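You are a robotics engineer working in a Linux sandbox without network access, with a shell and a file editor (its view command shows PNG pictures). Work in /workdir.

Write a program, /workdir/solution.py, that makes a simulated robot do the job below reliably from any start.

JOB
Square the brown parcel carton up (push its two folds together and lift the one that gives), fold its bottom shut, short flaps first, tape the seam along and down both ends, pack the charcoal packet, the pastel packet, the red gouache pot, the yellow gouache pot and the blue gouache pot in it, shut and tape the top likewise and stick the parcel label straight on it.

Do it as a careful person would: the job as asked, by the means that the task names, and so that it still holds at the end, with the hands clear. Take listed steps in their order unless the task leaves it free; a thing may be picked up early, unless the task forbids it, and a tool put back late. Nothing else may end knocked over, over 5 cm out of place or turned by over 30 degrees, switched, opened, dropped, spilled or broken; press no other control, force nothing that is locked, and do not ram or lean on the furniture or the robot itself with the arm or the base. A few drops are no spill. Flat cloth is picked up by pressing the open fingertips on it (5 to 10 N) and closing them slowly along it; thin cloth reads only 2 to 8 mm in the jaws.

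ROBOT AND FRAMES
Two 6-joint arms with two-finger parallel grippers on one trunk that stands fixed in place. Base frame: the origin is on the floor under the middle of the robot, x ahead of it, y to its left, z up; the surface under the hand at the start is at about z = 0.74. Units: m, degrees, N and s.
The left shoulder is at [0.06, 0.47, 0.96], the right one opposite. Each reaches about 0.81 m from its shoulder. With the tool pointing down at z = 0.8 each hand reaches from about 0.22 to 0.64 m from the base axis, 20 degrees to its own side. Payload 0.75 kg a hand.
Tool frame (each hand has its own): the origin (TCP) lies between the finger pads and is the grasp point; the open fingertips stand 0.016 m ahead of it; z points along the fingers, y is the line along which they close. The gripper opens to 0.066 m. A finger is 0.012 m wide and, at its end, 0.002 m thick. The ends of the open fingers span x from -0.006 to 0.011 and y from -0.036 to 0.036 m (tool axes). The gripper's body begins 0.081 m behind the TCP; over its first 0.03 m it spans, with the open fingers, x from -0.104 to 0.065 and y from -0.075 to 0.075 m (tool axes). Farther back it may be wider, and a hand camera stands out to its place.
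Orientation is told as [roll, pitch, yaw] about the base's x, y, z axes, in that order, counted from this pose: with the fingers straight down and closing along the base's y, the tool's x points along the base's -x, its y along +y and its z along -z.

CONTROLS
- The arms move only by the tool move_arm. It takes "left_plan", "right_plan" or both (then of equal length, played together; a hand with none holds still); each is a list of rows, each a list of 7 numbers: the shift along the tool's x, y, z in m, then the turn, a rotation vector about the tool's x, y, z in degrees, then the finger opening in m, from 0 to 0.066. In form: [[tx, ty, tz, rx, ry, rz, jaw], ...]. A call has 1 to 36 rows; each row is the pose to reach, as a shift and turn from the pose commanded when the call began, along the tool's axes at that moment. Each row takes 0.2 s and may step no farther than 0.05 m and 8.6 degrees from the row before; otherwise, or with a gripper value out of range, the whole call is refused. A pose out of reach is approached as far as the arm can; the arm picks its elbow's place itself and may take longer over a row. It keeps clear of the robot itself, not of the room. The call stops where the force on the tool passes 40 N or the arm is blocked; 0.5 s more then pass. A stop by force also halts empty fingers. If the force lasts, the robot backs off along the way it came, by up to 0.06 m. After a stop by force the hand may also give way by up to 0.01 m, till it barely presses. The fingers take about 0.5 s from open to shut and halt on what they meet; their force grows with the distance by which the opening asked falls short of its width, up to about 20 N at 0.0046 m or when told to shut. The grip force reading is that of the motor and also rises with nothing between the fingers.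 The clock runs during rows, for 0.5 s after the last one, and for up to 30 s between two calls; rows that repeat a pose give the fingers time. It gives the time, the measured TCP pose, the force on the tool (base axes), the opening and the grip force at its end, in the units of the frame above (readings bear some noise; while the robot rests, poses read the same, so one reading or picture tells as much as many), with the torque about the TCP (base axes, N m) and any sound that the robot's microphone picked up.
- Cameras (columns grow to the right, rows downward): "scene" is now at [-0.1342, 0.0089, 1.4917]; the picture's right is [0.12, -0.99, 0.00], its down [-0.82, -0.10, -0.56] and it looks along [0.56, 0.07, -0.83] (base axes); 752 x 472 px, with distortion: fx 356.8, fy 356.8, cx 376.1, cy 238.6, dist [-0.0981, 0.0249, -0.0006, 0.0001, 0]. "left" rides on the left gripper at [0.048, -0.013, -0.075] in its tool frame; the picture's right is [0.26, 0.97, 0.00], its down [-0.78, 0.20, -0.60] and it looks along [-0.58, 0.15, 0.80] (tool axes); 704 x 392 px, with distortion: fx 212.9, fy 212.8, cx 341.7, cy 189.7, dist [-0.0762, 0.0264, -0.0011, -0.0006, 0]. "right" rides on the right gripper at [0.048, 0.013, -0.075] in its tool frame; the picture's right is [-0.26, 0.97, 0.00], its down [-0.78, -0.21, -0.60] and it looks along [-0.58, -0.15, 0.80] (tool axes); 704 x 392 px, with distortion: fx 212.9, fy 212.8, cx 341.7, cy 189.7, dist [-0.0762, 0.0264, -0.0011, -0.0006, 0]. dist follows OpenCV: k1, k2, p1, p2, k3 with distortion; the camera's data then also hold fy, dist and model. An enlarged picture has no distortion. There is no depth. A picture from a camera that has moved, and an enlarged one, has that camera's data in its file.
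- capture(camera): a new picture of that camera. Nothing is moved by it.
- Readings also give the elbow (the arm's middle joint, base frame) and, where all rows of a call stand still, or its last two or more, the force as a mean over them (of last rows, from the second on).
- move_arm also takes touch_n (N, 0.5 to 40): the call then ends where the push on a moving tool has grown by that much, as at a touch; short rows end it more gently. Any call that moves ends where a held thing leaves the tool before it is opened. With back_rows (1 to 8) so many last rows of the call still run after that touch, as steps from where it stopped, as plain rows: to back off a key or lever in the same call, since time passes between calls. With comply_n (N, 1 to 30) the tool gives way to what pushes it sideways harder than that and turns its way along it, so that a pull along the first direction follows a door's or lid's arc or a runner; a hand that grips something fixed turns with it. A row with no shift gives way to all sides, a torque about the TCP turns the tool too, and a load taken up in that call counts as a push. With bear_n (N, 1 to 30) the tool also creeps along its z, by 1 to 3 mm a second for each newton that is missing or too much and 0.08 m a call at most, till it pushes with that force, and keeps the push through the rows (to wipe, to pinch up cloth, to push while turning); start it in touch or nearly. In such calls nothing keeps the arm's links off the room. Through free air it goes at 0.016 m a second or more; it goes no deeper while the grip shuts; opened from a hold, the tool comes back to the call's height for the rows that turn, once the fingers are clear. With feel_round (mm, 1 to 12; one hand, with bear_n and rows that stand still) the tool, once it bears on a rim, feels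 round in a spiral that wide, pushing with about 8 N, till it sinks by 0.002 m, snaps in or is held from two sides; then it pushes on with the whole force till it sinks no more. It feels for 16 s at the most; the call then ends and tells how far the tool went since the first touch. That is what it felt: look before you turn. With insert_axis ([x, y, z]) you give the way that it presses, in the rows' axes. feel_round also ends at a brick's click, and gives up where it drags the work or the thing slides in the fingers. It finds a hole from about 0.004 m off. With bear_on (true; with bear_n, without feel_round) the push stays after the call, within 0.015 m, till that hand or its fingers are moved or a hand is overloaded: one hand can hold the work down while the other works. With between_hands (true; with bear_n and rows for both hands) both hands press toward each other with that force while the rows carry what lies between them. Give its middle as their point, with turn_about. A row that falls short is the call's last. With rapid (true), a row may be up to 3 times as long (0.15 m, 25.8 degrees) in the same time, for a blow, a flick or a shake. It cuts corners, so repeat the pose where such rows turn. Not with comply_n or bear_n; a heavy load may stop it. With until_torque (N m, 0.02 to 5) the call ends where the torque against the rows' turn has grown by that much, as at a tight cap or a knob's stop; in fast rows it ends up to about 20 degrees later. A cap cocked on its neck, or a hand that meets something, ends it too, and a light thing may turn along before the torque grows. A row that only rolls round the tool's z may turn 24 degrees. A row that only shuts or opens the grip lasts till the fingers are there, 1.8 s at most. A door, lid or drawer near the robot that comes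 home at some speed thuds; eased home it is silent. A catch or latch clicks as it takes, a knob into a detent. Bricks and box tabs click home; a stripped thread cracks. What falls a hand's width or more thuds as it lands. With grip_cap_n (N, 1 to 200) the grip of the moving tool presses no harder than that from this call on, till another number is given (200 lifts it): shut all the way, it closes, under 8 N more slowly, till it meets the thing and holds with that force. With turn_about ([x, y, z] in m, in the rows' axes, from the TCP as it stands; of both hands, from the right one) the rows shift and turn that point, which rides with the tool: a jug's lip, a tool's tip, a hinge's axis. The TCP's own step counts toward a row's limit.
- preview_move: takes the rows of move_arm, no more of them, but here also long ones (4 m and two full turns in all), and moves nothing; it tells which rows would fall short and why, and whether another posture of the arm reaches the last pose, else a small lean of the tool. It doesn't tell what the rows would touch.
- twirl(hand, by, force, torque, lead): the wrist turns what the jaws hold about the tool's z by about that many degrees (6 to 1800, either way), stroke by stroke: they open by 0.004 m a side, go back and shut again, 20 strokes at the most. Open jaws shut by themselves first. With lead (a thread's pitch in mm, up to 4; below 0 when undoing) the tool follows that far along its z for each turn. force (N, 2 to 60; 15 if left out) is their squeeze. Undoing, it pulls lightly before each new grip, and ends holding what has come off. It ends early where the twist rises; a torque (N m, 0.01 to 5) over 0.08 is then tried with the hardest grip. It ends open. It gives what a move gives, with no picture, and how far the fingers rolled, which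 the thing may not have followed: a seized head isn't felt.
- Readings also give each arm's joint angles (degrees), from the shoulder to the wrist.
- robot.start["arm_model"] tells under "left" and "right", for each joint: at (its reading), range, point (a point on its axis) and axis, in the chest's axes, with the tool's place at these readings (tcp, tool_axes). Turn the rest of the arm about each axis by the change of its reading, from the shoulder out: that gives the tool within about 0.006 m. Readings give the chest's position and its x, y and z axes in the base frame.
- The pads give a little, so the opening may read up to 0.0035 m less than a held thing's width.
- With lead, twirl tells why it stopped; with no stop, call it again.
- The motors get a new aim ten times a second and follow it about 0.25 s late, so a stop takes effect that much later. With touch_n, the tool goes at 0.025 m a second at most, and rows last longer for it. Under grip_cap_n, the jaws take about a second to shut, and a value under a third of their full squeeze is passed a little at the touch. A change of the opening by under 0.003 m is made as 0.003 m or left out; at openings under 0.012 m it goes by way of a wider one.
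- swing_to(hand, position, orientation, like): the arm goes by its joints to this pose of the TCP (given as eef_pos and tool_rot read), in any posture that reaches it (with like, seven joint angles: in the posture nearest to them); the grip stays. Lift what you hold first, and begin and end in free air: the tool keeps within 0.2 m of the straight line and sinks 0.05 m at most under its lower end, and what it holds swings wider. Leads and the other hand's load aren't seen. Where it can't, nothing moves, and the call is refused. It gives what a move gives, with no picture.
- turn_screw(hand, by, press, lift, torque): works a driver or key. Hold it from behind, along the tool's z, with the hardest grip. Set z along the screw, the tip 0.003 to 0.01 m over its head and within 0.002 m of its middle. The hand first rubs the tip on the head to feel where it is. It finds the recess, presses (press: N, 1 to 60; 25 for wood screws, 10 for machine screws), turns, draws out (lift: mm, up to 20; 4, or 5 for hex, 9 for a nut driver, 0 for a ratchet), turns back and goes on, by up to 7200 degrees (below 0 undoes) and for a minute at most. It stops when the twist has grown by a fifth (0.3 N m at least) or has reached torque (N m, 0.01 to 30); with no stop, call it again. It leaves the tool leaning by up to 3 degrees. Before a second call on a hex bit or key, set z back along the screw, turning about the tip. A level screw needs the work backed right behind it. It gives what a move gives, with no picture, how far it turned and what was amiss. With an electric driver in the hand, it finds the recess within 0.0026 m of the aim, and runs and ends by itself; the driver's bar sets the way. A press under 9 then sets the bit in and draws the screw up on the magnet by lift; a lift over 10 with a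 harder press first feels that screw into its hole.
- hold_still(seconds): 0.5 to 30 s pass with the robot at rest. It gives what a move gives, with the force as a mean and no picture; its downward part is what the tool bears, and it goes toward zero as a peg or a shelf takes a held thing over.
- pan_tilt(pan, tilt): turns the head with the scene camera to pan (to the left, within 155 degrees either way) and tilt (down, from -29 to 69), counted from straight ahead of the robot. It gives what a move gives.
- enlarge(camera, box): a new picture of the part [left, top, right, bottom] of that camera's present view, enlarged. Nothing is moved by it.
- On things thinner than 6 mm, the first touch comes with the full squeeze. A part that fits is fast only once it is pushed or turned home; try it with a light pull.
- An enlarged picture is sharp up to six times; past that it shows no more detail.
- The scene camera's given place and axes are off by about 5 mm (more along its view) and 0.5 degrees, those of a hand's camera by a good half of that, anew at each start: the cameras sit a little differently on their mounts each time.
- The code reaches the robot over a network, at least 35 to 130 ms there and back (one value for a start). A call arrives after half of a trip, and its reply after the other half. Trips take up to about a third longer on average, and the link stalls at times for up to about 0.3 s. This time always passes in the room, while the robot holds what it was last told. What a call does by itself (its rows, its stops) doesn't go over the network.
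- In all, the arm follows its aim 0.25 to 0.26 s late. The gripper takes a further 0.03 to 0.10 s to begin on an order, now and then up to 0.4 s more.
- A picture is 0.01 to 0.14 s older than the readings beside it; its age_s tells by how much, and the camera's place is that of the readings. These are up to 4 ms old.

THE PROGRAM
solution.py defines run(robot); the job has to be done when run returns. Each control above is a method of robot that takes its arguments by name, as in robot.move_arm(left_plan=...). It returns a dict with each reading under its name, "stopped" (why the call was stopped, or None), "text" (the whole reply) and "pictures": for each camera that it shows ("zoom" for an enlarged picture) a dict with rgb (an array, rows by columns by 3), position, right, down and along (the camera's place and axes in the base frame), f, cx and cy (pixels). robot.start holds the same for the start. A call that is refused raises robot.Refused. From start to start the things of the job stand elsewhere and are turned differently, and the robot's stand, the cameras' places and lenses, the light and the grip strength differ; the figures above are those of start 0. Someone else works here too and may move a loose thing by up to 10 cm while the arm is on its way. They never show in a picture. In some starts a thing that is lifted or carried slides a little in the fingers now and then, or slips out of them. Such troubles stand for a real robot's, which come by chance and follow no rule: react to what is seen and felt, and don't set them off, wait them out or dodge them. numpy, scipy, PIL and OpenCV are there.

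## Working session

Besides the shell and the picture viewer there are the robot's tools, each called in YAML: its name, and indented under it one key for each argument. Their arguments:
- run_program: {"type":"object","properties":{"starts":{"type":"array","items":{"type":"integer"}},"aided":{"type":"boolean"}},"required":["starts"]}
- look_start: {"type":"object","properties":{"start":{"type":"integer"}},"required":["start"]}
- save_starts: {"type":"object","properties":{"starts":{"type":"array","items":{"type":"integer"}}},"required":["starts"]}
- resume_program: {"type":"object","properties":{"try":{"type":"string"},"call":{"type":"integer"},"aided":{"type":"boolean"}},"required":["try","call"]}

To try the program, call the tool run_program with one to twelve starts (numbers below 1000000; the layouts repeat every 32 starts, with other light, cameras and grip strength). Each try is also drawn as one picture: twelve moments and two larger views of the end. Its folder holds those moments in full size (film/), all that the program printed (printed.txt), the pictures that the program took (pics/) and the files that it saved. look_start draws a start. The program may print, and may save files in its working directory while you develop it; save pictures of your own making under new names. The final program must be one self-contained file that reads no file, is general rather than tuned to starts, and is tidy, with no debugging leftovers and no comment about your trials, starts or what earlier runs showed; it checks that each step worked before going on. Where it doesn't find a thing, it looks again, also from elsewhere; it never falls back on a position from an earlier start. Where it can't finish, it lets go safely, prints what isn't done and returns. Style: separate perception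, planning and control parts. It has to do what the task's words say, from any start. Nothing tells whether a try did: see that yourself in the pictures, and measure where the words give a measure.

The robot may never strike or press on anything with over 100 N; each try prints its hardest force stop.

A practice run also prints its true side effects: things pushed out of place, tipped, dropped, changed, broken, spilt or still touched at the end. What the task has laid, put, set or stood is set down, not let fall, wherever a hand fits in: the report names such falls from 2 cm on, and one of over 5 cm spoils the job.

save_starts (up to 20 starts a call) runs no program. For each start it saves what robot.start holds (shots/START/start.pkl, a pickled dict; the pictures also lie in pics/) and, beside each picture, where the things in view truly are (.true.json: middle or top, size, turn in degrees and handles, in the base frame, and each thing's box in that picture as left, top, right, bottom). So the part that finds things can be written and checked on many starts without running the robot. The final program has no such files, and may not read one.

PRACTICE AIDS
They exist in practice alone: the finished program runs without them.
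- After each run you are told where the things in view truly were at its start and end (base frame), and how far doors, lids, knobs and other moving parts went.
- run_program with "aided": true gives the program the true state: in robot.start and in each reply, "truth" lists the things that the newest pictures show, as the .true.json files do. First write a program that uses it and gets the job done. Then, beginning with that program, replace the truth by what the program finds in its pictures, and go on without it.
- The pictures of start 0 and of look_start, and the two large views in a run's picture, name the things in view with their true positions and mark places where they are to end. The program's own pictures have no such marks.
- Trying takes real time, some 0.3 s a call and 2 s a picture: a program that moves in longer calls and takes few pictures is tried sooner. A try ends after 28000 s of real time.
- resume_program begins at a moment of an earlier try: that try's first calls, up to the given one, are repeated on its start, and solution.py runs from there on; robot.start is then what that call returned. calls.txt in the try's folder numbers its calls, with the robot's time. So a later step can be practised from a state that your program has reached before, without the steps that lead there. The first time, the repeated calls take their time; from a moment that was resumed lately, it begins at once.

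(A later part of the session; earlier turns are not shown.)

```bash
cd /workdir; cat dev/src/a_base.py dev/src/b_control.py
```

```text
"""Squares a flat carton up, tapes its bottom, packs it, tapes its top and labels it.

Parts: measures, geometry, control (Arms), perception (Eyes), planning (hand poses) and the job.
Lengths are in metres and angles in degrees. Poses are 4 x 4 matrices in the base frame.
"""
import itertools
from dataclasses import dataclass, field, replace

import cv2
import numpy as np
from scipy.ndimage import map_coordinates
from scipy.optimize import least_squares, minimize
from scipy.spatial.transform import Rotation

# ======================================================================================
# Measures
# ======================================================================================

TABLE_Z, BOARD_Z, TABLE_HALF_WIDTH = 0.74, 0.748, 0.6
LEFT, RIGHT = "left", "right"
HANDS = (LEFT, RIGHT)
JAW_OPEN = 0.066
FULL_GRIP = 200
FINGERTIP = np.array([0.003, 0.0, 0.015])  # midway between the ends of the fingers, in the tool frame

# Carton frame: origin amid the walls, x along the seam, z toward the flaps being worked on.
LENGTH, WIDTH, WALL, FLAP, CARD = 0.24, 0.17, 0.10, 0.085, 0.004
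END = LENGTH / 2 + CARD                 # outer face of an end wall
SIDE = WIDTH / 2 + CARD                 # outer face of a long wall
LID = 0.053                             # outer face of the shut long flaps
SHORT_HINGE, LONG_HINGE = 0.047, 0.051  # heights of the flaps' creases
FLAT_HALF = (LENGTH + WIDTH) / 2        # from the middle of the flat carton to a fold

# Gun frame, as it lies: x from the handle to the roller, z up.
GUN_Z = 0.029
GUN_ROLLER = np.array([0.1415, -0.0505, 0.0])
ROLLER = GUN_ROLLER + [0.0, 0.0, GUN_Z]
GUN_ROLL = np.array([0.036, 0.0085, 0.0])
GUN_HOLD = np.array([-0.050, -0.0155, -0.006])
GUN_MASS, GUN_WEIGHT_AT = 0.4, np.array([0.02, 0.0, GUN_Z])
GUN_HANG = 50  # the gun swings down by this angle in a light grip, till its handle rests on the hand
ROLLER_RADIUS, ROLL_RADIUS, HANDLE_WIDTH = 0.012, 0.054, 0.022

LABEL_LENGTH, LABEL_WIDTH, LABEL_Z = 0.114, 0.076, 0.075


class Trouble(Exception):
    """A step cannot be carried out."""


# ======================================================================================
# Geometry
# ======================================================================================

X, Y, Z = np.eye(3)
DOWN = np.diag([-1.0, 1.0, -1.0])


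def unit(vector):
    vector = np.asarray(vector, float)
    return vector / np.linalg.norm(vector)


def cos_sin(angle):
    return np.cos(np.radians(angle)), np.sin(np.radians(angle))


def turn(axis, angle):
    return Rotation.from_rotvec(unit(axis) * np.radians(angle)).as_matrix()


def rolled(rotation, angle):
    return rotation @ turn(Z, angle)


def turn_vector(rotation):
    return np.degrees(Rotation.from_matrix(rotation).as_rotvec())


def wrap(angle, period=360):
    return (angle + period / 2) % period - period / 2


def pose(position, rotation=np.eye(3)):
    matrix = np.eye(4)
    matrix[:3, :3], matrix[:3, 3] = rotation, position
    return matrix


def level(x, y, z, yaw):
    return pose([x, y, z], turn(Z, yaw))


def yaw_of(frame):
    return np.degrees(np.arctan2(frame[1, 0], frame[0, 0]))


def invert(frame):
    return pose(-frame[:3, :3].T @ frame[:3, 3], frame[:3, :3].T)


def place(frame, points):
    """Points given in a frame, in that frame's parent."""
    return np.asarray(points, float) @ frame[:3, :3].T + frame[:3, 3]


def shifted(frame, offset):
    return pose(frame[:3, 3] + offset, frame[:3, :3])


def raised(frame, height):
    return shifted(frame, height * Z)


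def backed(tool, distance):
    return shifted(tool, -distance * tool[:3, 2])


def blend(first, second, share):
    change = Rotation.from_matrix(first[:3, :3].T @ second[:3, :3]).as_rotvec()
    return pose(first[:3, 3] * (1 - share) + second[:3, 3] * share,
                first[:3, :3] @ Rotation.from_rotvec(share * change).as_matrix())


def apart(first, second):
    """Distance and angle between two poses."""
    change = invert(first) @ second
    return np.linalg.norm(change[:3, 3]), np.linalg.norm(turn_vector(change[:3, :3]))


def block(xs, ys, zs):
    return np.array(list(itertools.product(xs, ys, zs)), float)


def drum(x, y, radius, zs):
    return np.array([[x + radius * cos, y + radius * sin, z]
                     for cos, sin in map(cos_sin, range(0, 360, 15)) for z in zs])


def tool_axes(pointing, closing):
    z = unit(pointing)
    y = unit(closing - z * (closing @ z))
    return np.column_stack([np.cross(y, z), y, z])


# ======================================================================================
# Control: arm model
# ======================================================================================

SHOULDER = {LEFT: np.array([0.06, 0.47, 0.96]), RIGHT: np.array([0.06, -0.47, 0.96])}
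MIRROR = {LEFT: -1, RIGHT: 1}
UPPER_ARM, FOREARM, HAND = np.array([0.06, 0.0, 0.3]), 0.3, 0.2
EASY_STRETCH = 0.574
JOINT_LOW = np.array([-174, -103, 3, -174, -104, -174])
JOINT_HIGH = np.array([174, 69, 177, 174, 125, 174])
FLANGE = np.column_stack([-Z, Y, X])
PARK_JOINTS = np.array([0.0, -22.0, 112.0, 0.0, 90.0, 0.0])


def chain(hand, joints):
    """The tool pose, and a point on and the direction of each joint's axis."""
    side, shoulder = MIRROR[hand], SHOULDER[hand]
    waist = turn(Z, side * joints[0])
    upper = waist @ turn(Y, joints[1])
    elbow = shoulder + upper @ UPPER_ARM
    fore = upper @ turn(Y, joints[2] - 90)
    wrist = elbow + FOREARM * fore[:, 0]
    twisted = fore @ turn(X, side * joints[3])
    bent = twisted @ turn(Y, joints[4])
    flange = bent @ turn(X, side * joints[5])
    points = np.array([shoulder, shoulder, elbow, elbow, wrist, wrist])
    axes = np.array([side * Z, waist[:, 1], waist[:, 1], side * fore[:, 0], twisted[:, 1], side * bent[:, 0]])
    return pose(wrist + HAND * flange[:, 0], flange @ FLANGE), points, axes


def tool_at(hand, joints):
    return chain(hand, joints)[0]


def corrected(hand, tool, joints, offset):
    """The true pose of a tool whose joint readings are off by the given angles."""
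    return tool_at(hand, joints + offset) @ invert(tool_at(hand, joints)) @ tool


def stretch(hand, tool):
    """The distance from the shoulder to the wrist."""
    return np.linalg.norm(backed(tool, HAND)[:3, 3] - SHOULDER[hand])


def postures(hand, tool):
    """The elbow-up joint angles within range that reach a tool pose."""
    side = MIRROR[hand]
    wrist = tool[:3, 3] - HAND * tool[:3, 2] - SHOULDER[hand]
    out, span, upper = np.hypot(*wrist[:2]), np.linalg.norm(wrist), np.linalg.norm(UPPER_ARM)
    cosine = (upper ** 2 + span ** 2 - FOREARM ** 2) / (2 * upper * span)
    if abs(cosine) > 1:
        return []
    waist = np.degrees(np.arctan2(wrist[1], wrist[0]))
    rise = np.arctan2(wrist[2], out) + np.arccos(cosine)
    shoulder = np.degrees(np.arctan2(UPPER_ARM[2], UPPER_ARM[0]) - rise)
    droop = -np.degrees(np.arctan2(wrist[2] - upper * np.sin(rise), out - upper * np.cos(rise)))
    local = (turn(Z, waist) @ turn(Y, droop)).T @ tool[:3, :3] @ FLANGE.T
    roll = np.degrees(np.arctan2(local[1, 0], -local[2, 0]))
    bend = np.degrees(np.arccos(np.clip(local[0, 0], -1, 1)))
    rest = (turn(X, roll) @ turn(Y, bend)).T @ local
    twist = np.degrees(np.arctan2(rest[2, 1], rest[1, 1]))
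    arm = [side * waist, shoulder, droop - shoulder + 90]
    found = [np.array(arm + [side * wrap(roll + flip), sign * bend, side * wrap(twist + flip)])
             for flip, sign in ((0, 1), (180, -1))]
    return [joints for joints in found if (joints >= JOINT_LOW).all() and (joints <= JOINT_HIGH).all()]


def nearest_posture(hand, tool, like):
    return min(postures(hand, tool), key=lambda joints: np.abs(joints - like).sum(), default=None)


def subdivide(paths, step, angle):
    """Waypoint lists of equal length, cut into equally many small steps."""
    fine = {hand: [] for hand in paths}
    for index in range(1, len(next(iter(paths.values())))):
        gaps = np.array([apart(path[index - 1], path[index]) for path in paths.values()])
        count = max(1, int(np.ceil((gaps / [step, angle]).max() - 1e-6)))
        for hand, path in paths.items():
            fine[hand] += [blend(path[index - 1], path[index], (i + 1) / count) for i in range(count)]
    return fine


def worst_jump(hand, joints, path):
    """The largest joint step while following a path from a posture."""
    worst = 0.0
    for tool in subdivide({hand: [path[0]] + list(path)}, 0.02, 5)[hand]:
        following = nearest_posture(hand, tool, joints)
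        if following is None:
            return np.inf
        worst, joints = max(worst, np.abs(following - joints).max()), following
    return worst


def posture_for(hand, path, like):
    """Joint angles at the start of a path from which all of it can be followed, or None."""
    rated = [(max(worst_jump(hand, joints, path), 15) + 0.01 * np.abs(joints - like).sum(), joints)
             for joints in postures(hand, path[0])]
    return min((item for item in rated if item[0] < 50), key=lambda item: item[0], default=(0, None))[1]


def joint_steps(first, stations, angle=7):
    """Postures a few degrees apart on straight lines through the stations."""
    steps = []
    for begin, goal in zip([first] + list(stations), stations):
        count = max(1, int(np.ceil(np.abs(goal - begin).max() / angle)))
        steps += list(np.linspace(begin, goal, count + 1)[1:])
    return steps


def parked(joints):
    """The parked arm with about the same wrist angles."""
    return np.r_[PARK_JOINTS[:3], joints[3], np.copysign(np.clip(abs(joints[4]), 20, 90), joints[4]), joints[5]]


def stays_high(hand, first, second):
    """Whether the fingertips stay about as high on the way as at its lower end, or above all things."""
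    tips = np.array([tool_at(hand, joints)[:3, 3] for joints in np.linspace(first, second, 13)])
    floor = np.where(np.abs(tips[:, 1]) > 0.3, 0.93, 1.05)
    return bool((tips[:, 2] > np.minimum(floor, min(tips[0, 2], tips[-1, 2]) - 0.01)).all())


def way_between(hand, first, second):
    """Stations from one posture to another. The wrist bends through straight only in the parked arm."""
    if first[4] * second[4] > 0:
        direct = stays_high(hand, first, second) and np.abs(second - first)[3:].max() < 100
        return [second] if direct else [parked(first), parked(second), second]
    before = np.r_[PARK_JOINTS[:3], (first[3] + second[3]) / 2, np.copysign(20, first[4]), (first[5] + second[5]) / 2]
    return [parked(first), before, before * [1, 1, 1, 1, -1, 1], parked(second), second]


def sag_and_friction(hand, joints, load):
    """By how much each soft joint sinks under gravity, and trails behind when it turns."""
    tool, points, axes = chain(hand, joints)
    shoulder, elbow, wrist = points[::2]

    def lever(point):
        return -np.cross(axes, point - points)[:, 2]

    torque = (0.8 * lever((shoulder + elbow) / 2) * [1, 1, 0, 0, 0, 0]
              + 0.7 * lever((elbow + wrist) / 2) * [1, 1, 1, 0, 0, 0]
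              + lever(0.55 * wrist + 0.45 * tool[:3, 3]) + load[0] * lever(place(tool, load[1])))
    sag = torque * [0, -1.56, -0.57, -4.76, -2.75, 0] + [0, -0.13, -0.15, 0, 0, 0]
    return sag, np.abs(torque) * [0, 0.46, 0.61, 0, 0, 0] + [0.17, 0.64, 0.18, 0.17, 0.25, 0.17]


# ======================================================================================
# Control: moving the arms
# ======================================================================================

NO_LOAD = (0.0, np.zeros(3))
MAX_ROWS, ROW_STEP, ROW_ANGLE = 36, 0.048, 8.3


@dataclass
class Aim:
    """Where a hand is meant to be, and the command that brings its soft joints there."""
    wanted: np.ndarray
    joints: np.ndarray
    command: np.ndarray
    drag: np.ndarray = field(default_factory=lambda: np.zeros(6))


class Arms:
    """Moves the hands along wanted poses, making up for the joints' sag and friction."""

    def __init__(self, robot):
        self.robot = robot
        self.reading = robot.start
        self.sounds = []
        self.busy = set()
        self.load = {hand: NO_LOAD for hand in HANDS}
        self.offset = {hand: np.zeros(6) for hand in HANDS}
        self.trim = {hand: np.zeros(6) for hand in HANDS}
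        self.jaw = {hand: min(self.width(hand), JAW_OPEN) for hand in HANDS}
        self.aim = {hand: self._aim_here(hand) for hand in HANDS}

    def call(self, name, **arguments):
        try:
            reply = getattr(self.robot, name)(**arguments)
        except self.robot.Refused as refusal:
            raise Trouble(f"{name} was refused: {refusal}") from refusal
        if "left_eef_pos" in reply:
            self.reading = reply
        self.sounds += [sound.strip() for sound in str(reply.get("heard") or "").split(",") if sound]
        return reply

    def told(self, hand):
        """The tool pose and the joint angles as the motors read them."""
        rotation = Rotation.from_euler("xyz", self.reading[hand + "_tool_rot"], degrees=True)
        return (pose(self.reading[hand + "_eef_pos"], rotation.as_matrix() @ DOWN),
                np.delete(self.reading[hand + "_joint angles"], 2))

    def measured(self, hand):
        return corrected(hand, *self.told(hand), self.offset[hand])

    def joints(self, hand):
        return self.told(hand)[1] + self.offset[hand]

    def width(self, hand):
        return self.reading[hand + "_grip_width"]

    def force(self, hand):
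        """The force on the tool; the joints' friction shows in it too."""
        return np.array(self.reading[hand + "_wrist_force"])

    def wanted(self, hand):
        return self.aim[hand].wanted

    def lag(self, hand):
        """How far the hand is held off its wanted place; it grows with the force of a contact."""
        return self.measured(hand)[:3, 3] - self.wanted(hand)[:3, 3]

    def set_offset(self, hand, offset):
        """Takes on new errors of the joint readings; the hand stays where it is."""
        aim = self.aim[hand]
        aim.joints = aim.joints + offset - self.offset[hand]
        aim.wanted, self.offset[hand] = tool_at(hand, aim.joints), offset

    def free_hands(self):
        """The hands that hold nothing and are up in the air."""
        return [hand for hand in HANDS if hand not in self.busy and self.wanted(hand)[2, 3] > TABLE_Z + 0.07]

    def _aim_here(self, hand):
        here = self.measured(hand)
        joints = nearest_posture(hand, here, self.joints(hand))
        return Aim(here, self.joints(hand) if joints is None else joints, self.told(hand)[0])

    def _aim_next(self, hand, last, joints, wanted):
        drag = np.clip(last.drag + (joints - last.joints) / 0.12, -1, 1)
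        sag, friction = sag_and_friction(hand, joints, self.load[hand])
        command = tool_at(hand, joints - self.offset[hand] + sag + friction * drag + self.trim[hand])
        return Aim(wanted, joints, command, drag)

    def _aims_along(self, hand, path):
        aims = [self.aim[hand]]
        for wanted in path:
            joints = nearest_posture(hand, wanted, aims[-1].joints)
            if joints is None or np.abs(joints - aims[-1].joints).max() > 100:
                raise Trouble(f"the {hand} hand cannot reach {wanted[:3, 3].round(2)}")
            aims.append(self._aim_next(hand, aims[-1], joints, wanted))
        return aims

    def _send(self, aims, options):
        """Plays lists of aims, the first of each being the present one. False after a stop."""
        commands = subdivide({hand: [aim.command for aim in aims[hand]] for hand in aims}, ROW_STEP, ROW_ANGLE)
        origins = {hand: aims[hand][0].command for hand in aims}
        count = len(next(iter(commands.values())))
        for part in np.array_split(np.arange(count), -(-count // MAX_ROWS)):
            plans = {}
            for hand in aims:
                changes = [invert(origins[hand]) @ commands[hand][index] for index in part]
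                plans[hand + "_plan"] = [[*change[:3, 3].tolist(), *turn_vector(change[:3, :3]).tolist(),
                                          float(self.jaw[hand])] for change in changes]
                origins[hand] = commands[hand][part[-1]]
            if self.call("move_arm", **plans, **options)["stopped"]:
                self.aim.update({hand: self._aim_here(hand) for hand in aims})
                return False
        self.aim.update({hand: aims[hand][-1] for hand in aims})
        return True

    def move(self, paths, step=0.025, angle=5.5, jaws=None, hold=0, **options):
        """Moves hands together through their waypoints. False if a force stopped them."""
        paths = {hand: [path] if isinstance(path, np.ndarray) else list(path) for hand, path in paths.items()}
        count = max(map(len, paths.values()), default=1)
        for hand, opening in (jaws or {}).items():
            self.jaw[hand] = opening
            paths.setdefault(hand, [self.wanted(hand)] * count)
        fine = subdivide({hand: [self.wanted(hand)] + path for hand, path in paths.items()}, step, angle)
        return self._send({hand: self._aims_along(hand, path + path[-1:] * hold) for hand, path in fine.items()},
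                          options)

    def follow(self, paths, tries=3, **options):
        """As move, but after a stop it goes on from the nearest part of the paths."""
        paths = {hand: [path] if isinstance(path, np.ndarray) else list(path) for hand, path in paths.items()}
        paths = subdivide({hand: [self.wanted(hand)] + path for hand, path in paths.items()},
                          options.get("step", 0.025), options.get("angle", 5.5))
        for _ in range(tries):
            if self.move(paths, **options):
                return
            gaps = sum(np.array([apart(self.measured(hand), tool) for tool in path]) @ [1, 0.003]
                       for hand, path in paths.items())
            paths = {hand: path[int(np.argmin(gaps)):] for hand, path in paths.items()}
        raise Trouble("something is in the way of the hands")

    def grip(self, jaws, force=None):
        options = {} if force is None else {"grip_cap_n": force}
        self.move({}, jaws=jaws, hold=3 if force is None else 7, **options)

    def wait(self, seconds):
        self.call("hold_still", seconds=seconds)

    def synchronise(self, hand):
        """Gives an absolute command near where the hand is, for the relative moves to count from."""
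        joints = self.aim[hand].joints
        aim = self._aim_next(hand, self.aim[hand], joints, tool_at(hand, joints))
        angles = Rotation.from_matrix(aim.command[:3, :3] @ DOWN).as_euler("xyz", degrees=True)
        self.call("swing_to", hand=hand, position=aim.command[:3, 3].tolist(), orientation=angles.tolist(),
                  like=np.insert(joints, 2, 0).tolist())
        self.aim[hand] = aim

    def glide(self, hand, stations):
        """Goes by the joints through the given postures, in free air."""
        self.trim[hand] = np.zeros(6)
        for _ in range(3):
            aims = [self.aim[hand]]
            for joints in joint_steps(aims[0].joints, stations):
                aims.append(self._aim_next(hand, aims[-1], joints, tool_at(hand, joints)))
            if self._send({hand: aims}, {}):
                return
            steps = np.array([aim.joints for aim in aims])
            stations = steps[np.abs(steps - self.aim[hand].joints).sum(axis=1).argmin():]
        raise Trouble(f"the {hand} arm is blocked")

    def park(self, hand):
        """Takes a hand that is clear of things out of the camera's view."""
        joints = self.aim[hand].joints
        if not self.parked(hand):
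            self.glide(hand, [parked(joints)])

    def parked(self, *hands):
        return any(np.abs(self.aim[hand].joints[:3] - PARK_JOINTS[:3]).max() < 5 for hand in hands)

    def travel(self, hand, path):
        """Goes to the start of a path in a posture that suits all of it."""
        now = self.aim[hand].joints
        joints = posture_for(hand, path, now)
        if joints is None:
            raise Trouble(f"the {hand} hand has no posture for {path[0][:3, 3].round(2)}")
        self.glide(hand, way_between(hand, now, joints))

    def take_up_lag(self, *hands):
        """From the next move on, makes up for what the hands now lag by in free air."""
        for hand in hands:
            joints = nearest_posture(hand, self.measured(hand), self.aim[hand].joints)
            if joints is not None:
                self.trim[hand] = np.clip(self.trim[hand] + self.aim[hand].joints - joints, -3, 3)

    def feel_down(self, hand, depth=0.012):
        """Lowers a hand by small steps until it rests on something. False if it meets nothing."""
        for _ in range(int(depth / 0.002) + 1):
            before = self.measured(hand)[2, 3]
            if not self.move({hand: raised(self.wanted(hand), -0.002)}, hold=1):
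                return False
            if before - self.measured(hand)[2, 3] < 0.0005 and self.lag(hand)[2] > 0.002:
                return True
        return False
```

```bash
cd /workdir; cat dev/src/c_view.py
```

```text
# ======================================================================================
# Perception: pictures and shapes in them
# ======================================================================================

def ramp(values, low, high):
    """-1 below the low value, 1 above the high one."""
    return np.clip((values - low) / (high - low) * 2 - 1, -1, 1)


def all_of(*scores):
    return np.minimum.reduce(scores)


class View:
    """An undistorted picture. Its hues count from that of the table, which takes out the colour cast."""

    def __init__(self, picture, mount=np.eye(4), table_hue=(0.0, 0.0)):
        axes = np.column_stack([picture["right"], picture["down"], picture["along"]])
        self.told = pose(picture["position"], axes)
        self.camera = self.told @ mount
        self.focal, self.centre = picture["f"], np.array([picture["cx"], picture["cy"]])
        self.rgb = cv2.GaussianBlur(picture["rgb"].astype(np.float32), (0, 0), 0.8)
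        logs = np.log(self.rgb + 4)
        self.light = logs.mean(axis=2)
        self.red = logs[..., 0] - logs[..., 1] - np.float32(table_hue[0])
        self.yellow = logs[..., 1] - logs[..., 2] - np.float32(table_hue[1])
        self.seen = np.ones(self.light.shape, bool)

    def hide(self, solids):
        """Sets aside what these dark solids may cover."""
        coloured = (np.maximum.reduce([brown(self), red(self), orange(self)]) > 0.5) | (
            (table_green(self) > 0.5) & (self.light > table_light(self) - 0.3))
        self.seen &= (self.mask(solids) == 0) | coloured

    def only_seen(self, evidence):
        return (evidence * self.seen).astype(np.float32)

    def project(self, points):
        local = place(invert(self.camera), points)
        return self.centre + self.focal * local[..., :2] / local[..., 2:]

    def on_level(self, pixels, height):
        """Where the rays through pixels meet a level plane."""
        flat = (np.asarray(pixels, float) - self.centre) / self.focal
        rays = np.concatenate([flat, np.ones_like(flat[..., :1])], axis=-1) @ self.camera[:3, :3].T
        return self.camera[:3, 3] + rays * (height - self.camera[2, 3]) / rays[..., 2:]

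    def scale(self, point):
        """Pixels per metre at a point."""
        return self.focal / place(invert(self.camera), point)[2]

    def mask(self, solids):
        """The pixels covered by convex solids, each given by its corners."""
        mask = np.zeros(self.light.shape, np.uint8)
        for corners in solids:
            pixels = np.clip(self.project(corners), -4000, 4000)
            cv2.fillConvexPoly(mask, cv2.convexHull(np.round(pixels * 16).astype(np.int32)), 1, cv2.LINE_8, 4)
        return mask

    def sample(self, image, points):
        pixels = self.project(points)
        return map_coordinates(image, [pixels[..., 1], pixels[..., 0]], order=1, cval=0.0)


def grey(view):
    return all_of(ramp(-view.yellow, 0.04, 0.12), ramp(-np.abs(view.red - 0.08), -0.26, -0.16),
                  ramp(view.yellow, -0.55, -0.42))


def table_green(view):
    return all_of(ramp(-view.red, -0.14, -0.04), ramp(view.red, -0.26, -0.16), ramp(view.yellow, -0.26, -0.16))


def brown(view):
    return all_of(ramp(view.red, 0.11, 0.21), ramp(view.yellow - view.red, -0.48, -0.36),
                  ramp(-view.yellow, -0.46, -0.36), ramp(view.yellow, -0.12, -0.02))


def red(view):
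    return all_of(ramp(view.red - view.yellow, 0.36, 0.52), ramp(view.red, 0.3, 0.4))


def orange(view):
    return all_of(ramp(view.red + view.yellow, 0.75, 0.95), ramp(view.yellow, 0.2, 0.3))


def yellow(view):
    return all_of(ramp(view.yellow, 0.2, 0.3), ramp(view.yellow - view.red, -0.06, 0.06))


def blue(view):
    return ramp(-view.yellow, 0.36, 0.5)


def green(view):
    return ramp(-view.red, 0.14, 0.26)


def table_light(view):
    bare = (table_green(view) > 0) & view.seen
    return float(np.median(view.light[bare] if bare.sum() > 500 else view.light))


def black(view):
    """Dark or neutral, as a black thing with a white label is."""
    dark = all_of(ramp(table_light(view) - view.light, 0.6, 1.0), ramp(-np.hypot(view.red, view.yellow), -0.42, -0.3))
    return np.maximum(grey(view), dark)


def white(view):
    """Bright paper, with the print on it filled in."""
    light = cv2.morphologyEx(view.light, cv2.MORPH_CLOSE, np.ones((9, 9), np.uint8))
    return all_of(ramp(light - table_light(view), 0.05, 0.45), ramp(-cv2.medianBlur(view.yellow, 5), -0.02, 0.06))


def against_ground(colour):
    """Evidence for a coloured thing on wood or on the table; print and other things count neither way."""
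    def evidence(view):
        ground = all_of(np.maximum(brown(view), table_green(view)), -grey(view))
        return np.maximum(colour(view), np.minimum(-ground, 0))

    return evidence


def refine(view, evidence, solids_at, start, steps):
    """The parameters for which a model's outline takes in the most evidence."""
    def cost(change):
        return -cv2.sumElems(cv2.multiply(evidence, view.mask(solids_at(start + change * steps)), dtype=cv2.CV_32F))[0]

    start, steps = np.asarray(start, float), np.asarray(steps, float)
    change = np.zeros(len(start))
    for size in (1.0, 0.4):
        simplex = change + size * np.vstack([np.zeros(len(start)), np.eye(len(start))])
        change = minimize(cost, change, method="Nelder-Mead",
                          options={"initial_simplex": simplex, "xatol": 0.03, "fatol": np.inf}).x
    return start + change * steps


def agreement(view, evidence, solids):
    """The share of a model that is in view, and the shares of that part which speak for and against it."""
    mask = view.mask(solids) > 0
    area = max(cv2.contourArea(cv2.convexHull(view.project(corners).astype(np.float32))) for corners in solids)
    shown = evidence[mask & view.seen]
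    count = max(len(shown), 1)
    return count / max(mask.sum(), area, 1), (shown > 0.2).sum() / count, (shown < -0.2).sum() / count


def search(view, evidence, solids, height, centre, reach, yaws, cell=0.004):
    """The x, y and yaw at which the plan of the solids best matches the evidence on a level plane."""
    half = int(max(np.linalg.norm(corners[:, :2], axis=1).max() for corners in solids) / cell) + 4
    count = int(reach / cell)
    steps = np.arange(-count - half, count + half + 1) * cell
    grid = np.stack(np.broadcast_arrays(centre[0] + steps, centre[1] + steps[:, None], height), axis=-1)
    plan = np.where(np.abs(grid[..., 1]) < TABLE_HALF_WIDTH, view.sample(evidence, grid), -0.5).astype(np.float32)
    found = []
    for yaw in yaws:
        inside = np.zeros((2 * half + 1,) * 2, np.float32)
        for corners in solids:
            cells = np.round((corners @ turn(Z, yaw).T)[:, :2] / cell + half).astype(np.int32)
            cv2.fillConvexPoly(inside, cv2.convexHull(cells), 1)
        ring = cv2.dilate(inside, np.ones((7, 7), np.uint8)) - inside
        scores = cv2.matchTemplate(plan, inside - 0.5 * ring, cv2.TM_CCORR)
        _, best, _, (column, row) = cv2.minMaxLoc(scores)
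        found.append((best, centre[0] + (column - count) * cell, centre[1] + (row - count) * cell, yaw))
    return np.array(max(found)[1:])


@dataclass(frozen=True, eq=False)
class Thing:
    """Something that lies on a level surface: its convex solids, with the origin at its foot."""
    name: str
    solids: tuple
    colour: object
    foot: float
    yaws: range

    @property
    def size(self):
        return np.ptp(np.vstack(self.solids), axis=0)

    def at(self, frame):
        return [place(frame, corners) for corners in self.solids]


def packet(name, length, height, colour):
    return Thing(name, (block((-length / 2, length / 2), (-0.0225, 0.0225), (0, height)),), colour, BOARD_Z,
                 range(-90, 90, 6))


def pot(name, colour):
    return Thing(name, (drum(0, 0, 0.021, (0, 0.036)), drum(0, 0, 0.019, (0.036, 0.052))), against_ground(colour), BOARD_Z,
                 range(1))


def wedge(half_length, half_width):
    """A part of the flat carton, which stands a little off the table toward its right fold."""
    across = (-half_width, half_width)
    return np.vstack([block((-half_length,), across, (0.0, 0.008)), block((half_length,), across, (0.006, 0.014)),
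                      block((WIDTH - FLAT_HALF,), across, (0.0, 0.014))])


GOODS = (packet("charcoal packet", 0.14, 0.024, black), packet("pastel packet", 0.085, 0.022, against_ground(green)),
         pot("red gouache pot", red), pot("yellow gouache pot", yellow), pot("blue gouache pot", blue))
FLAT_CARTON = Thing("carton", (wedge(FLAT_HALF + 0.002, WALL / 2), wedge(FLAT_HALF - 0.003, WALL / 2 + FLAP)),
                    brown, TABLE_Z, range(-180, 0, 4))
GUN = Thing("tape gun", (block((-0.153, -0.033), (-0.0255, -0.0055), (0.014, 0.044)), drum(0.036, 0.0085, 0.037, (0.054,))),
            red, TABLE_Z, range(-180, 180, 5))
LABEL = Thing("label", (block((-LABEL_LENGTH / 2, LABEL_LENGTH / 2), (-LABEL_WIDTH / 2, LABEL_WIDTH / 2), (0,)),),
              white, TABLE_Z + LABEL_Z, range(-90, 90, 5))


GUN_COLOURED = (GUN.solids[0], drum(*GUN_ROLL[:2], ROLL_RADIUS, (0.006, 0.054)),
                np.vstack([drum(*GUN_ROLLER[:2], ROLLER_RADIUS + 0.001, (0.006, 0.054)), block((0.075,), (0.045,), (0.006, 0.054))]))


def gun_grip(hang=GUN_HANG, along=0.0, across=-0.004, twist=0.0):
    """The hand's pose in the gun's frame, with the gun swung down in the jaws."""
    return pose(GUN_HOLD + [along, 0.0, GUN_Z + across], turn(Z, twist) @ turn(Y, -hang) @ rolled(DOWN, 180))


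def locate(view, thing, near, reach):
    """The frame of a thing near a place, or None if the picture does not show it."""
    evidence = view.only_seen(thing.colour(view))
    top = thing.foot + np.vstack(thing.solids)[:, 2].max()
    x, y, yaw = search(view, evidence, thing.solids, top - 0.3 * thing.size[2], near, reach, thing.yaws)
    x, y, yaw = refine(view, evidence, lambda guess: thing.at(level(*guess[:2], thing.foot, guess[2])),
                       [x, y, yaw], [0.006, 0.006, 4.0 * (len(thing.yaws) > 1)])
    frame = level(x, y, thing.foot, yaw)
    shown, for_it, against_it = agreement(view, evidence, thing.at(frame))
    return frame if shown > 0.45 and for_it > 0.45 and against_it < 0.2 else None


def tube(frame, angle):
    """The carton with all its flaps straight, and its walls at an angle to each other."""
    cos, sin = cos_sin(angle)
    corners = block((-END + 0.001, END - 0.001), (-1, 1), (-WALL / 2 - FLAP, WALL / 2 + FLAP))
    corners[:, :2] = corners[:, :1] * [1, 0] + corners[:, 1:2] * [cos * WIDTH / 2, sin * WIDTH / 2 + CARD]
    return [place(frame, corners)]


@dataclass(frozen=True)
class Carton:
    """The standing carton, and by how much its upper flaps are folded in."""
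    frame: np.ndarray
    short: tuple = (0.0, 0.0)
    long: tuple = (0.0, 0.0)

    def solids(self):
        solids = [block((-END, END), (-SIDE, SIDE), (TABLE_Z - self.frame[2, 3], LONG_HINGE))]
        for angles, axis, reach, half, height in ((self.short, X, END, SIDE - 0.006, SHORT_HINGE),
                                                  (self.long, Y, SIDE, END - 0.004, LONG_HINGE)):
            for side, angle in zip((-1, 1), angles):
                cos, sin = cos_sin(angle)
                axes = np.column_stack([cos * Z - sin * side * axis, np.cross(Z, axis), sin * Z + cos * side * axis])
                hinge = side * (reach - CARD / 2) * axis + height * Z
                solids.append(place(pose(hinge, axes), block((0, FLAP), (-half, half), (-CARD / 2, CARD / 2))))
        return [place(self.frame, corners) for corners in solids]


def lying(x, y, yaw, angle=90):
    """The frame of a carton that lies on a long wall, with its bottom flaps toward the robot."""
    return pose([x, y, TABLE_Z + CARD + cos_sin(angle)[1] * WIDTH / 2], turn(Z, yaw) @ turn(X, 90))


class Room:
    """How far places on the table are from anything that is not bare table."""
    CELL, CORNER = 0.004, np.array([0.15, -0.6])

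    def __init__(self, view, leaving):
        rows, columns = np.indices((160, 300))
        grid = np.dstack([self.CORNER + self.CELL * np.dstack([rows, columns]), np.full(rows.shape, TABLE_Z)])
        gone = cv2.dilate(view.mask(leaving), np.ones((13, 13), np.uint8)) > 0
        taken = view.sample(((table_green(view) < 0) & view.seen & ~gone).astype(float), grid) > 0.5
        taken = cv2.morphologyEx(taken.astype(np.uint8), cv2.MORPH_OPEN, np.ones((3, 3), np.uint8))
        self.distance = self.CELL * (cv2.distanceTransform(1 - taken, cv2.DIST_L2, 5)
                                     - cv2.distanceTransform(taken, cv2.DIST_L2, 5))

    def around(self, points):
        """The least distance of the points; below zero where they are in something."""
        cells = (points[:, :2] - self.CORNER) / self.CELL
        return map_coordinates(self.distance, cells.T, order=1, mode="nearest").min()


# ======================================================================================
# Perception: the robot itself
# ======================================================================================

DECK = block((0.0, 0.19), (-0.7, 0.7), (0.835,))
HAND_SOLIDS = (block((-0.035, 0.035), (-0.08, 0.08), (-0.19, -0.078)),
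               block((-0.108, 0.0), (-0.04, 0.04), (-0.14, -0.078)),
               block((0.0, 0.075), (-0.035, 0.035), (-0.13, -0.06)))
SURVEY_POSTURES = np.array([[37, 41, 75, 25, 69, -149], [53, 34, 61, 61, 83, -159], [33, 34, 112, 94, 92, -144],
                            [58, 40, 67, 47, 68, -79], [31, 33, 90, 65, 61, -9], [52, 36, 83, 86, 26, 45],
                            [40, 19, 115, 78, 39, 58], [48, 24, 77, 21, 83, 19]], float)
MOUNT_SPREAD = np.array([0.0035, 0.0035, 0.006, 0.4, 0.4, 0.4])
OFFSET_SPREAD = np.array([1.0, 0.8, 0.8, 2.5, 2.5, 2.0])


def finger(side, width, length=0.02, margin=0.0):
    """Corners of the end of a finger, in the tool frame."""
    def section(back):
        half, thickness = 0.0052 + 0.24 * back + margin, min(0.0015 + 0.5 * back, 0.028) + margin
        return block((-half, half), side * (width / 2 + np.array([0.0003 - margin, thickness])), (margin - back,))

    return np.vstack([section(0.0), section(min(length, 0.05)), section(length)]) + FINGERTIP


def robot_solids(hand, joints, width):
    tool, points, _ = chain(hand, joints)
    solids = [place(tool, corners) for corners in HAND_SOLIDS]
    solids += [place(tool, finger(side, width, 0.095, 0.003)) for side in (-1, 1)]
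    ends = [points[0], points[2], points[4], backed(tool, 0.15)[:3, 3]]
    cube = block(*[(-0.035, 0.035)] * 3)
    return solids + [np.vstack([first + cube, second + cube]) for first, second in zip(ends, ends[1:])]


def find_fingertips(view, tool, width):
    """Pairs of a point in the tool frame and its pixel, for each fingertip that stands out."""
    darkest, ground = np.percentile(view.rgb[..., 1], [5, 75])
    dark = np.maximum(ramp((ground - view.rgb[..., 1]) / (ground - darkest + 1), 0.3, 0.7),
                      ramp(-view.yellow, 0.06, 0.2)).astype(np.float32)
    reach, play, rim = (np.array([0.035, 0.004, 0.004]) * view.scale(tool[:3, 3])).astype(int)
    masks = [view.mask([place(tool, finger(side, width))]) for side in (-1, 1)]
    both = masks[0] | masks[1]
    left, top, wide, high = cv2.boundingRect(cv2.dilate(both, np.ones((2 * rim + 1,) * 2, np.uint8)))
    window = np.pad(dark, reach)[top:top + high + 2 * reach, left:left + wide + 2 * reach]
    rows, columns = np.indices(dark.shape)
    scores = []
    for side, mask in zip((-1, 1), masks):
        end, root = view.project(place(tool, FINGERTIP + [[0, side * width / 2, 0], [0, side * width / 2, -0.018]]))
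        ahead = (columns - root[0]) * (end - root)[0] + (rows - root[1]) * (end - root)[1] > 0
        ring = cv2.dilate(mask, cv2.getStructuringElement(cv2.MORPH_ELLIPSE, (2 * rim + 1,) * 2)) > both
        template = ((mask.astype(np.float32) - ring) * ahead)[top:top + high, left:left + wide]
        scores.append(cv2.matchTemplate(window, template / (np.abs(template).sum() + 1), cv2.TM_CCORR))
    column, row = cv2.minMaxLoc((scores[0] + scores[1])[play:-play, play:-play])[3]
    found = []
    for side, score in zip((-1, 1), scores):
        _, best, _, spot = cv2.minMaxLoc(score[row:row + 2 * play + 1, column:column + 2 * play + 1])
        point = FINGERTIP + [0, side * width / 2, -0.004]
        if best > 0.6:
            found.append((point, view.project(place(tool, point)) + np.add(spot, (column, row)) - reach))
    return found


class Calibration:
    """Finds the scene camera's mounting error and the errors of the joint readings from the fingertips."""

    def __init__(self):
        self.sightings, self.touches = [], []
        self.mount, self.offset = self._unpack(np.zeros(18))

    @staticmethod
    def _unpack(values):
        shift, tilt = np.split(values[:6] * MOUNT_SPREAD, 2)
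        return (pose(shift, Rotation.from_rotvec(tilt, degrees=True).as_matrix()),
                dict(zip(HANDS, values[6:].reshape(2, 6) * OFFSET_SPREAD)))

    def _misfits(self, values):
        mount, offset = self._unpack(values)
        misfits = []
        for hand, told, point, camera, slope in self.sightings:
            spot = place(invert(camera @ mount) @ corrected(hand, *told, offset[hand]), point)
            misfits += list(spot[:2] - slope * spot[2])
        for hand, told, corners, height in self.touches:
            misfits.append(place(corrected(hand, *told, offset[hand]), corners)[:, 2].min() - height)
        return np.r_[np.array(misfits) / 0.0008, values]

    def solve(self):
        """Returns the typical misfit that is left."""
        result = least_squares(self._misfits, np.zeros(18), loss="soft_l1")
        self.mount, self.offset = self._unpack(result.x)
        return 0.0008 * np.median(np.abs(result.fun[:-18]))


# ======================================================================================
# Perception: looking
# ======================================================================================

HEAD_TILT = 56


class Eyes:
    """Takes the pictures, and finds things in them."""

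    def __init__(self, arms):
        self.arms = arms
        self.calibration = Calibration()
        self.table_hue = (0.0, 0.0)
        self.lens = None

    def turn_head(self, pan):
        self.arms.call("pan_tilt", pan=pan, tilt=HEAD_TILT)
        self.lens = self.arms.call("capture", camera="scene")["pictures"]["scene"]

    def look(self, point, radius):
        """An enlarged picture that shows at least so much on every side of a point."""
        whole = View(self.lens)
        flat = (whole.project(point) - whole.centre) / whole.focal
        pixel = whole.centre + whole.focal * flat * (1 + self.lens.get("dist", [0])[0] * min(flat @ flat, 1.5))
        size = np.array(whole.light.shape[::-1])
        half = size * min(radius * whole.scale(point) / size[1], 0.5)
        pixel = np.clip(pixel, half, size - half)
        reply = self.arms.call("enlarge", camera="scene", box=np.r_[pixel - half, pixel + half].astype(int).tolist())
        view = View(reply["pictures"]["zoom"], self.calibration.mount, self.table_hue)
        view.hide([DECK] + [corners for hand in HANDS
                            for corners in robot_solids(hand, self.arms.joints(hand), self.arms.width(hand))])
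        return view

    def learn_table_hue(self):
        self.table_hue = (0.0, 0.0)
        view = self.look(np.array([0.65, 0.15, TABLE_Z]), 0.25)
        spots = block(np.linspace(0.55, 0.85, 30), np.linspace(-0.05, 0.4, 30), (TABLE_Z,))
        self.table_hue = tuple(np.median(view.sample(hue, spots)) for hue in (view.red, view.yellow))

    def sight_fingertips(self, hand):
        tool = self.arms.measured(hand)
        view = self.look(tool[:3, 3], 0.08)
        found = find_fingertips(view, tool, self.arms.width(hand))
        self.calibration.sightings += [(hand, self.arms.told(hand), point, view.told, (pixel - view.centre) / view.focal)
                                       for point, pixel in found]
        return len(found)

    def update_calibration(self):
        misfit = self.calibration.solve()
        for hand in HANDS:
            self.arms.set_offset(hand, self.calibration.offset[hand])
        return misfit

    def spot(self, thing, near, reach):
        """One look for a thing within a distance of a place."""
        centre = np.array([near[0], near[1], thing.foot])
        return locate(self.look(centre, reach + 0.55 * thing.size.max()), thing, near, reach)

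    def find(self, thing, near, reach=0.11):
        """The frame of a thing. Failing a first look it looks wider, then from other places."""
        frame = self.spot(thing, near, reach)
        if frame is None:
            for hand in self.arms.free_hands():
                self.arms.park(hand)
            frame = self.spot(thing, near, reach + 0.1)
        for pan in (25, -25):
            if frame is None:
                self.turn_head(pan)
                frame = self.spot(thing, near, reach + 0.2)
                self.turn_head(0)
        if frame is None:
            raise Trouble(f"the {thing.name} is not to be seen")
        return frame

    def room(self, leaving):
        """The free room on the table once the given solids have left it."""
        return Room(self.look(np.array([0.42, 0.0, TABLE_Z]), 0.33), leaving)

    def lying_carton(self, x, y, yaw, angle):
        """The frame and wall angle of the opened carton, or None if there is none about there."""
        view = self.look(lying(x, y, yaw)[:3, 3], 0.26)
        evidence = view.only_seen(brown(view))
        found = refine(view, evidence, lambda guess: tube(lying(*guess), guess[3]), [x, y, yaw, angle],
                       [0.02, 0.02, 6, 8])
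        shown, for_it, _ = agreement(view, evidence, tube(lying(*found), found[3]))
        return (lying(*found), found[3]) if shown > 0.4 and for_it > 0.85 else None

    def standing_carton(self, expected):
        """The standing carton as it is seen, or None if there is none like the expected one about there."""
        view = self.look(expected.frame[:3, 3], 0.27)
        evidence = view.only_seen(brown(view))

        def carton(guess):
            return Carton(level(*guess[:2], expected.frame[2, 3], guess[2]), tuple(guess[3:5]), tuple(guess[5:]))

        found = np.r_[expected.frame[:2, 3], yaw_of(expected.frame), expected.short, expected.long]
        for steps in ([0.03, 0.03, 8, 0, 0, 0, 0], [0.005, 0.005, 2, 6, 6, 6, 6]):
            found = refine(view, evidence, lambda guess: carton(guess).solids(), found, steps)
        shown, for_it, _ = agreement(view, evidence, carton(found).solids())
        print('   seen', mm(found[:2]), found[2:].round(0), round(shown, 2), round(for_it, 2), '| true', truebox())
        return carton(found) if shown > 0.3 and for_it > 0.7 else None

    def held_gun(self):
        """The right hand's pose in the frame of the gun that it holds, or None if it is not seen there."""
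        tool = self.arms.measured(RIGHT)
        view = self.look(place(tool @ invert(gun_grip()), GUN_ROLL + 0.02 * X), 0.17)
        evidence = view.only_seen(np.maximum(red(view), orange(view)))

        def solids(guess):
            return [place(tool @ invert(gun_grip(*guess)), corners) for corners in GUN_COLOURED]

        found = refine(view, evidence, solids, [GUN_HANG, 0.0, -0.004, 0.0], [5, 0.008, 0.005, 3])
        shown, for_it, _ = agreement(view, evidence, solids(found))
        print('   gun', round(found[0]), mm(found[1:3]), round(found[3]), round(shown, 2), round(for_it, 2), 'roller err', rollererr(tool @ invert(gun_grip(*found))))
        return gun_grip(*found) if shown > 0.5 and for_it > 0.6 else None
```

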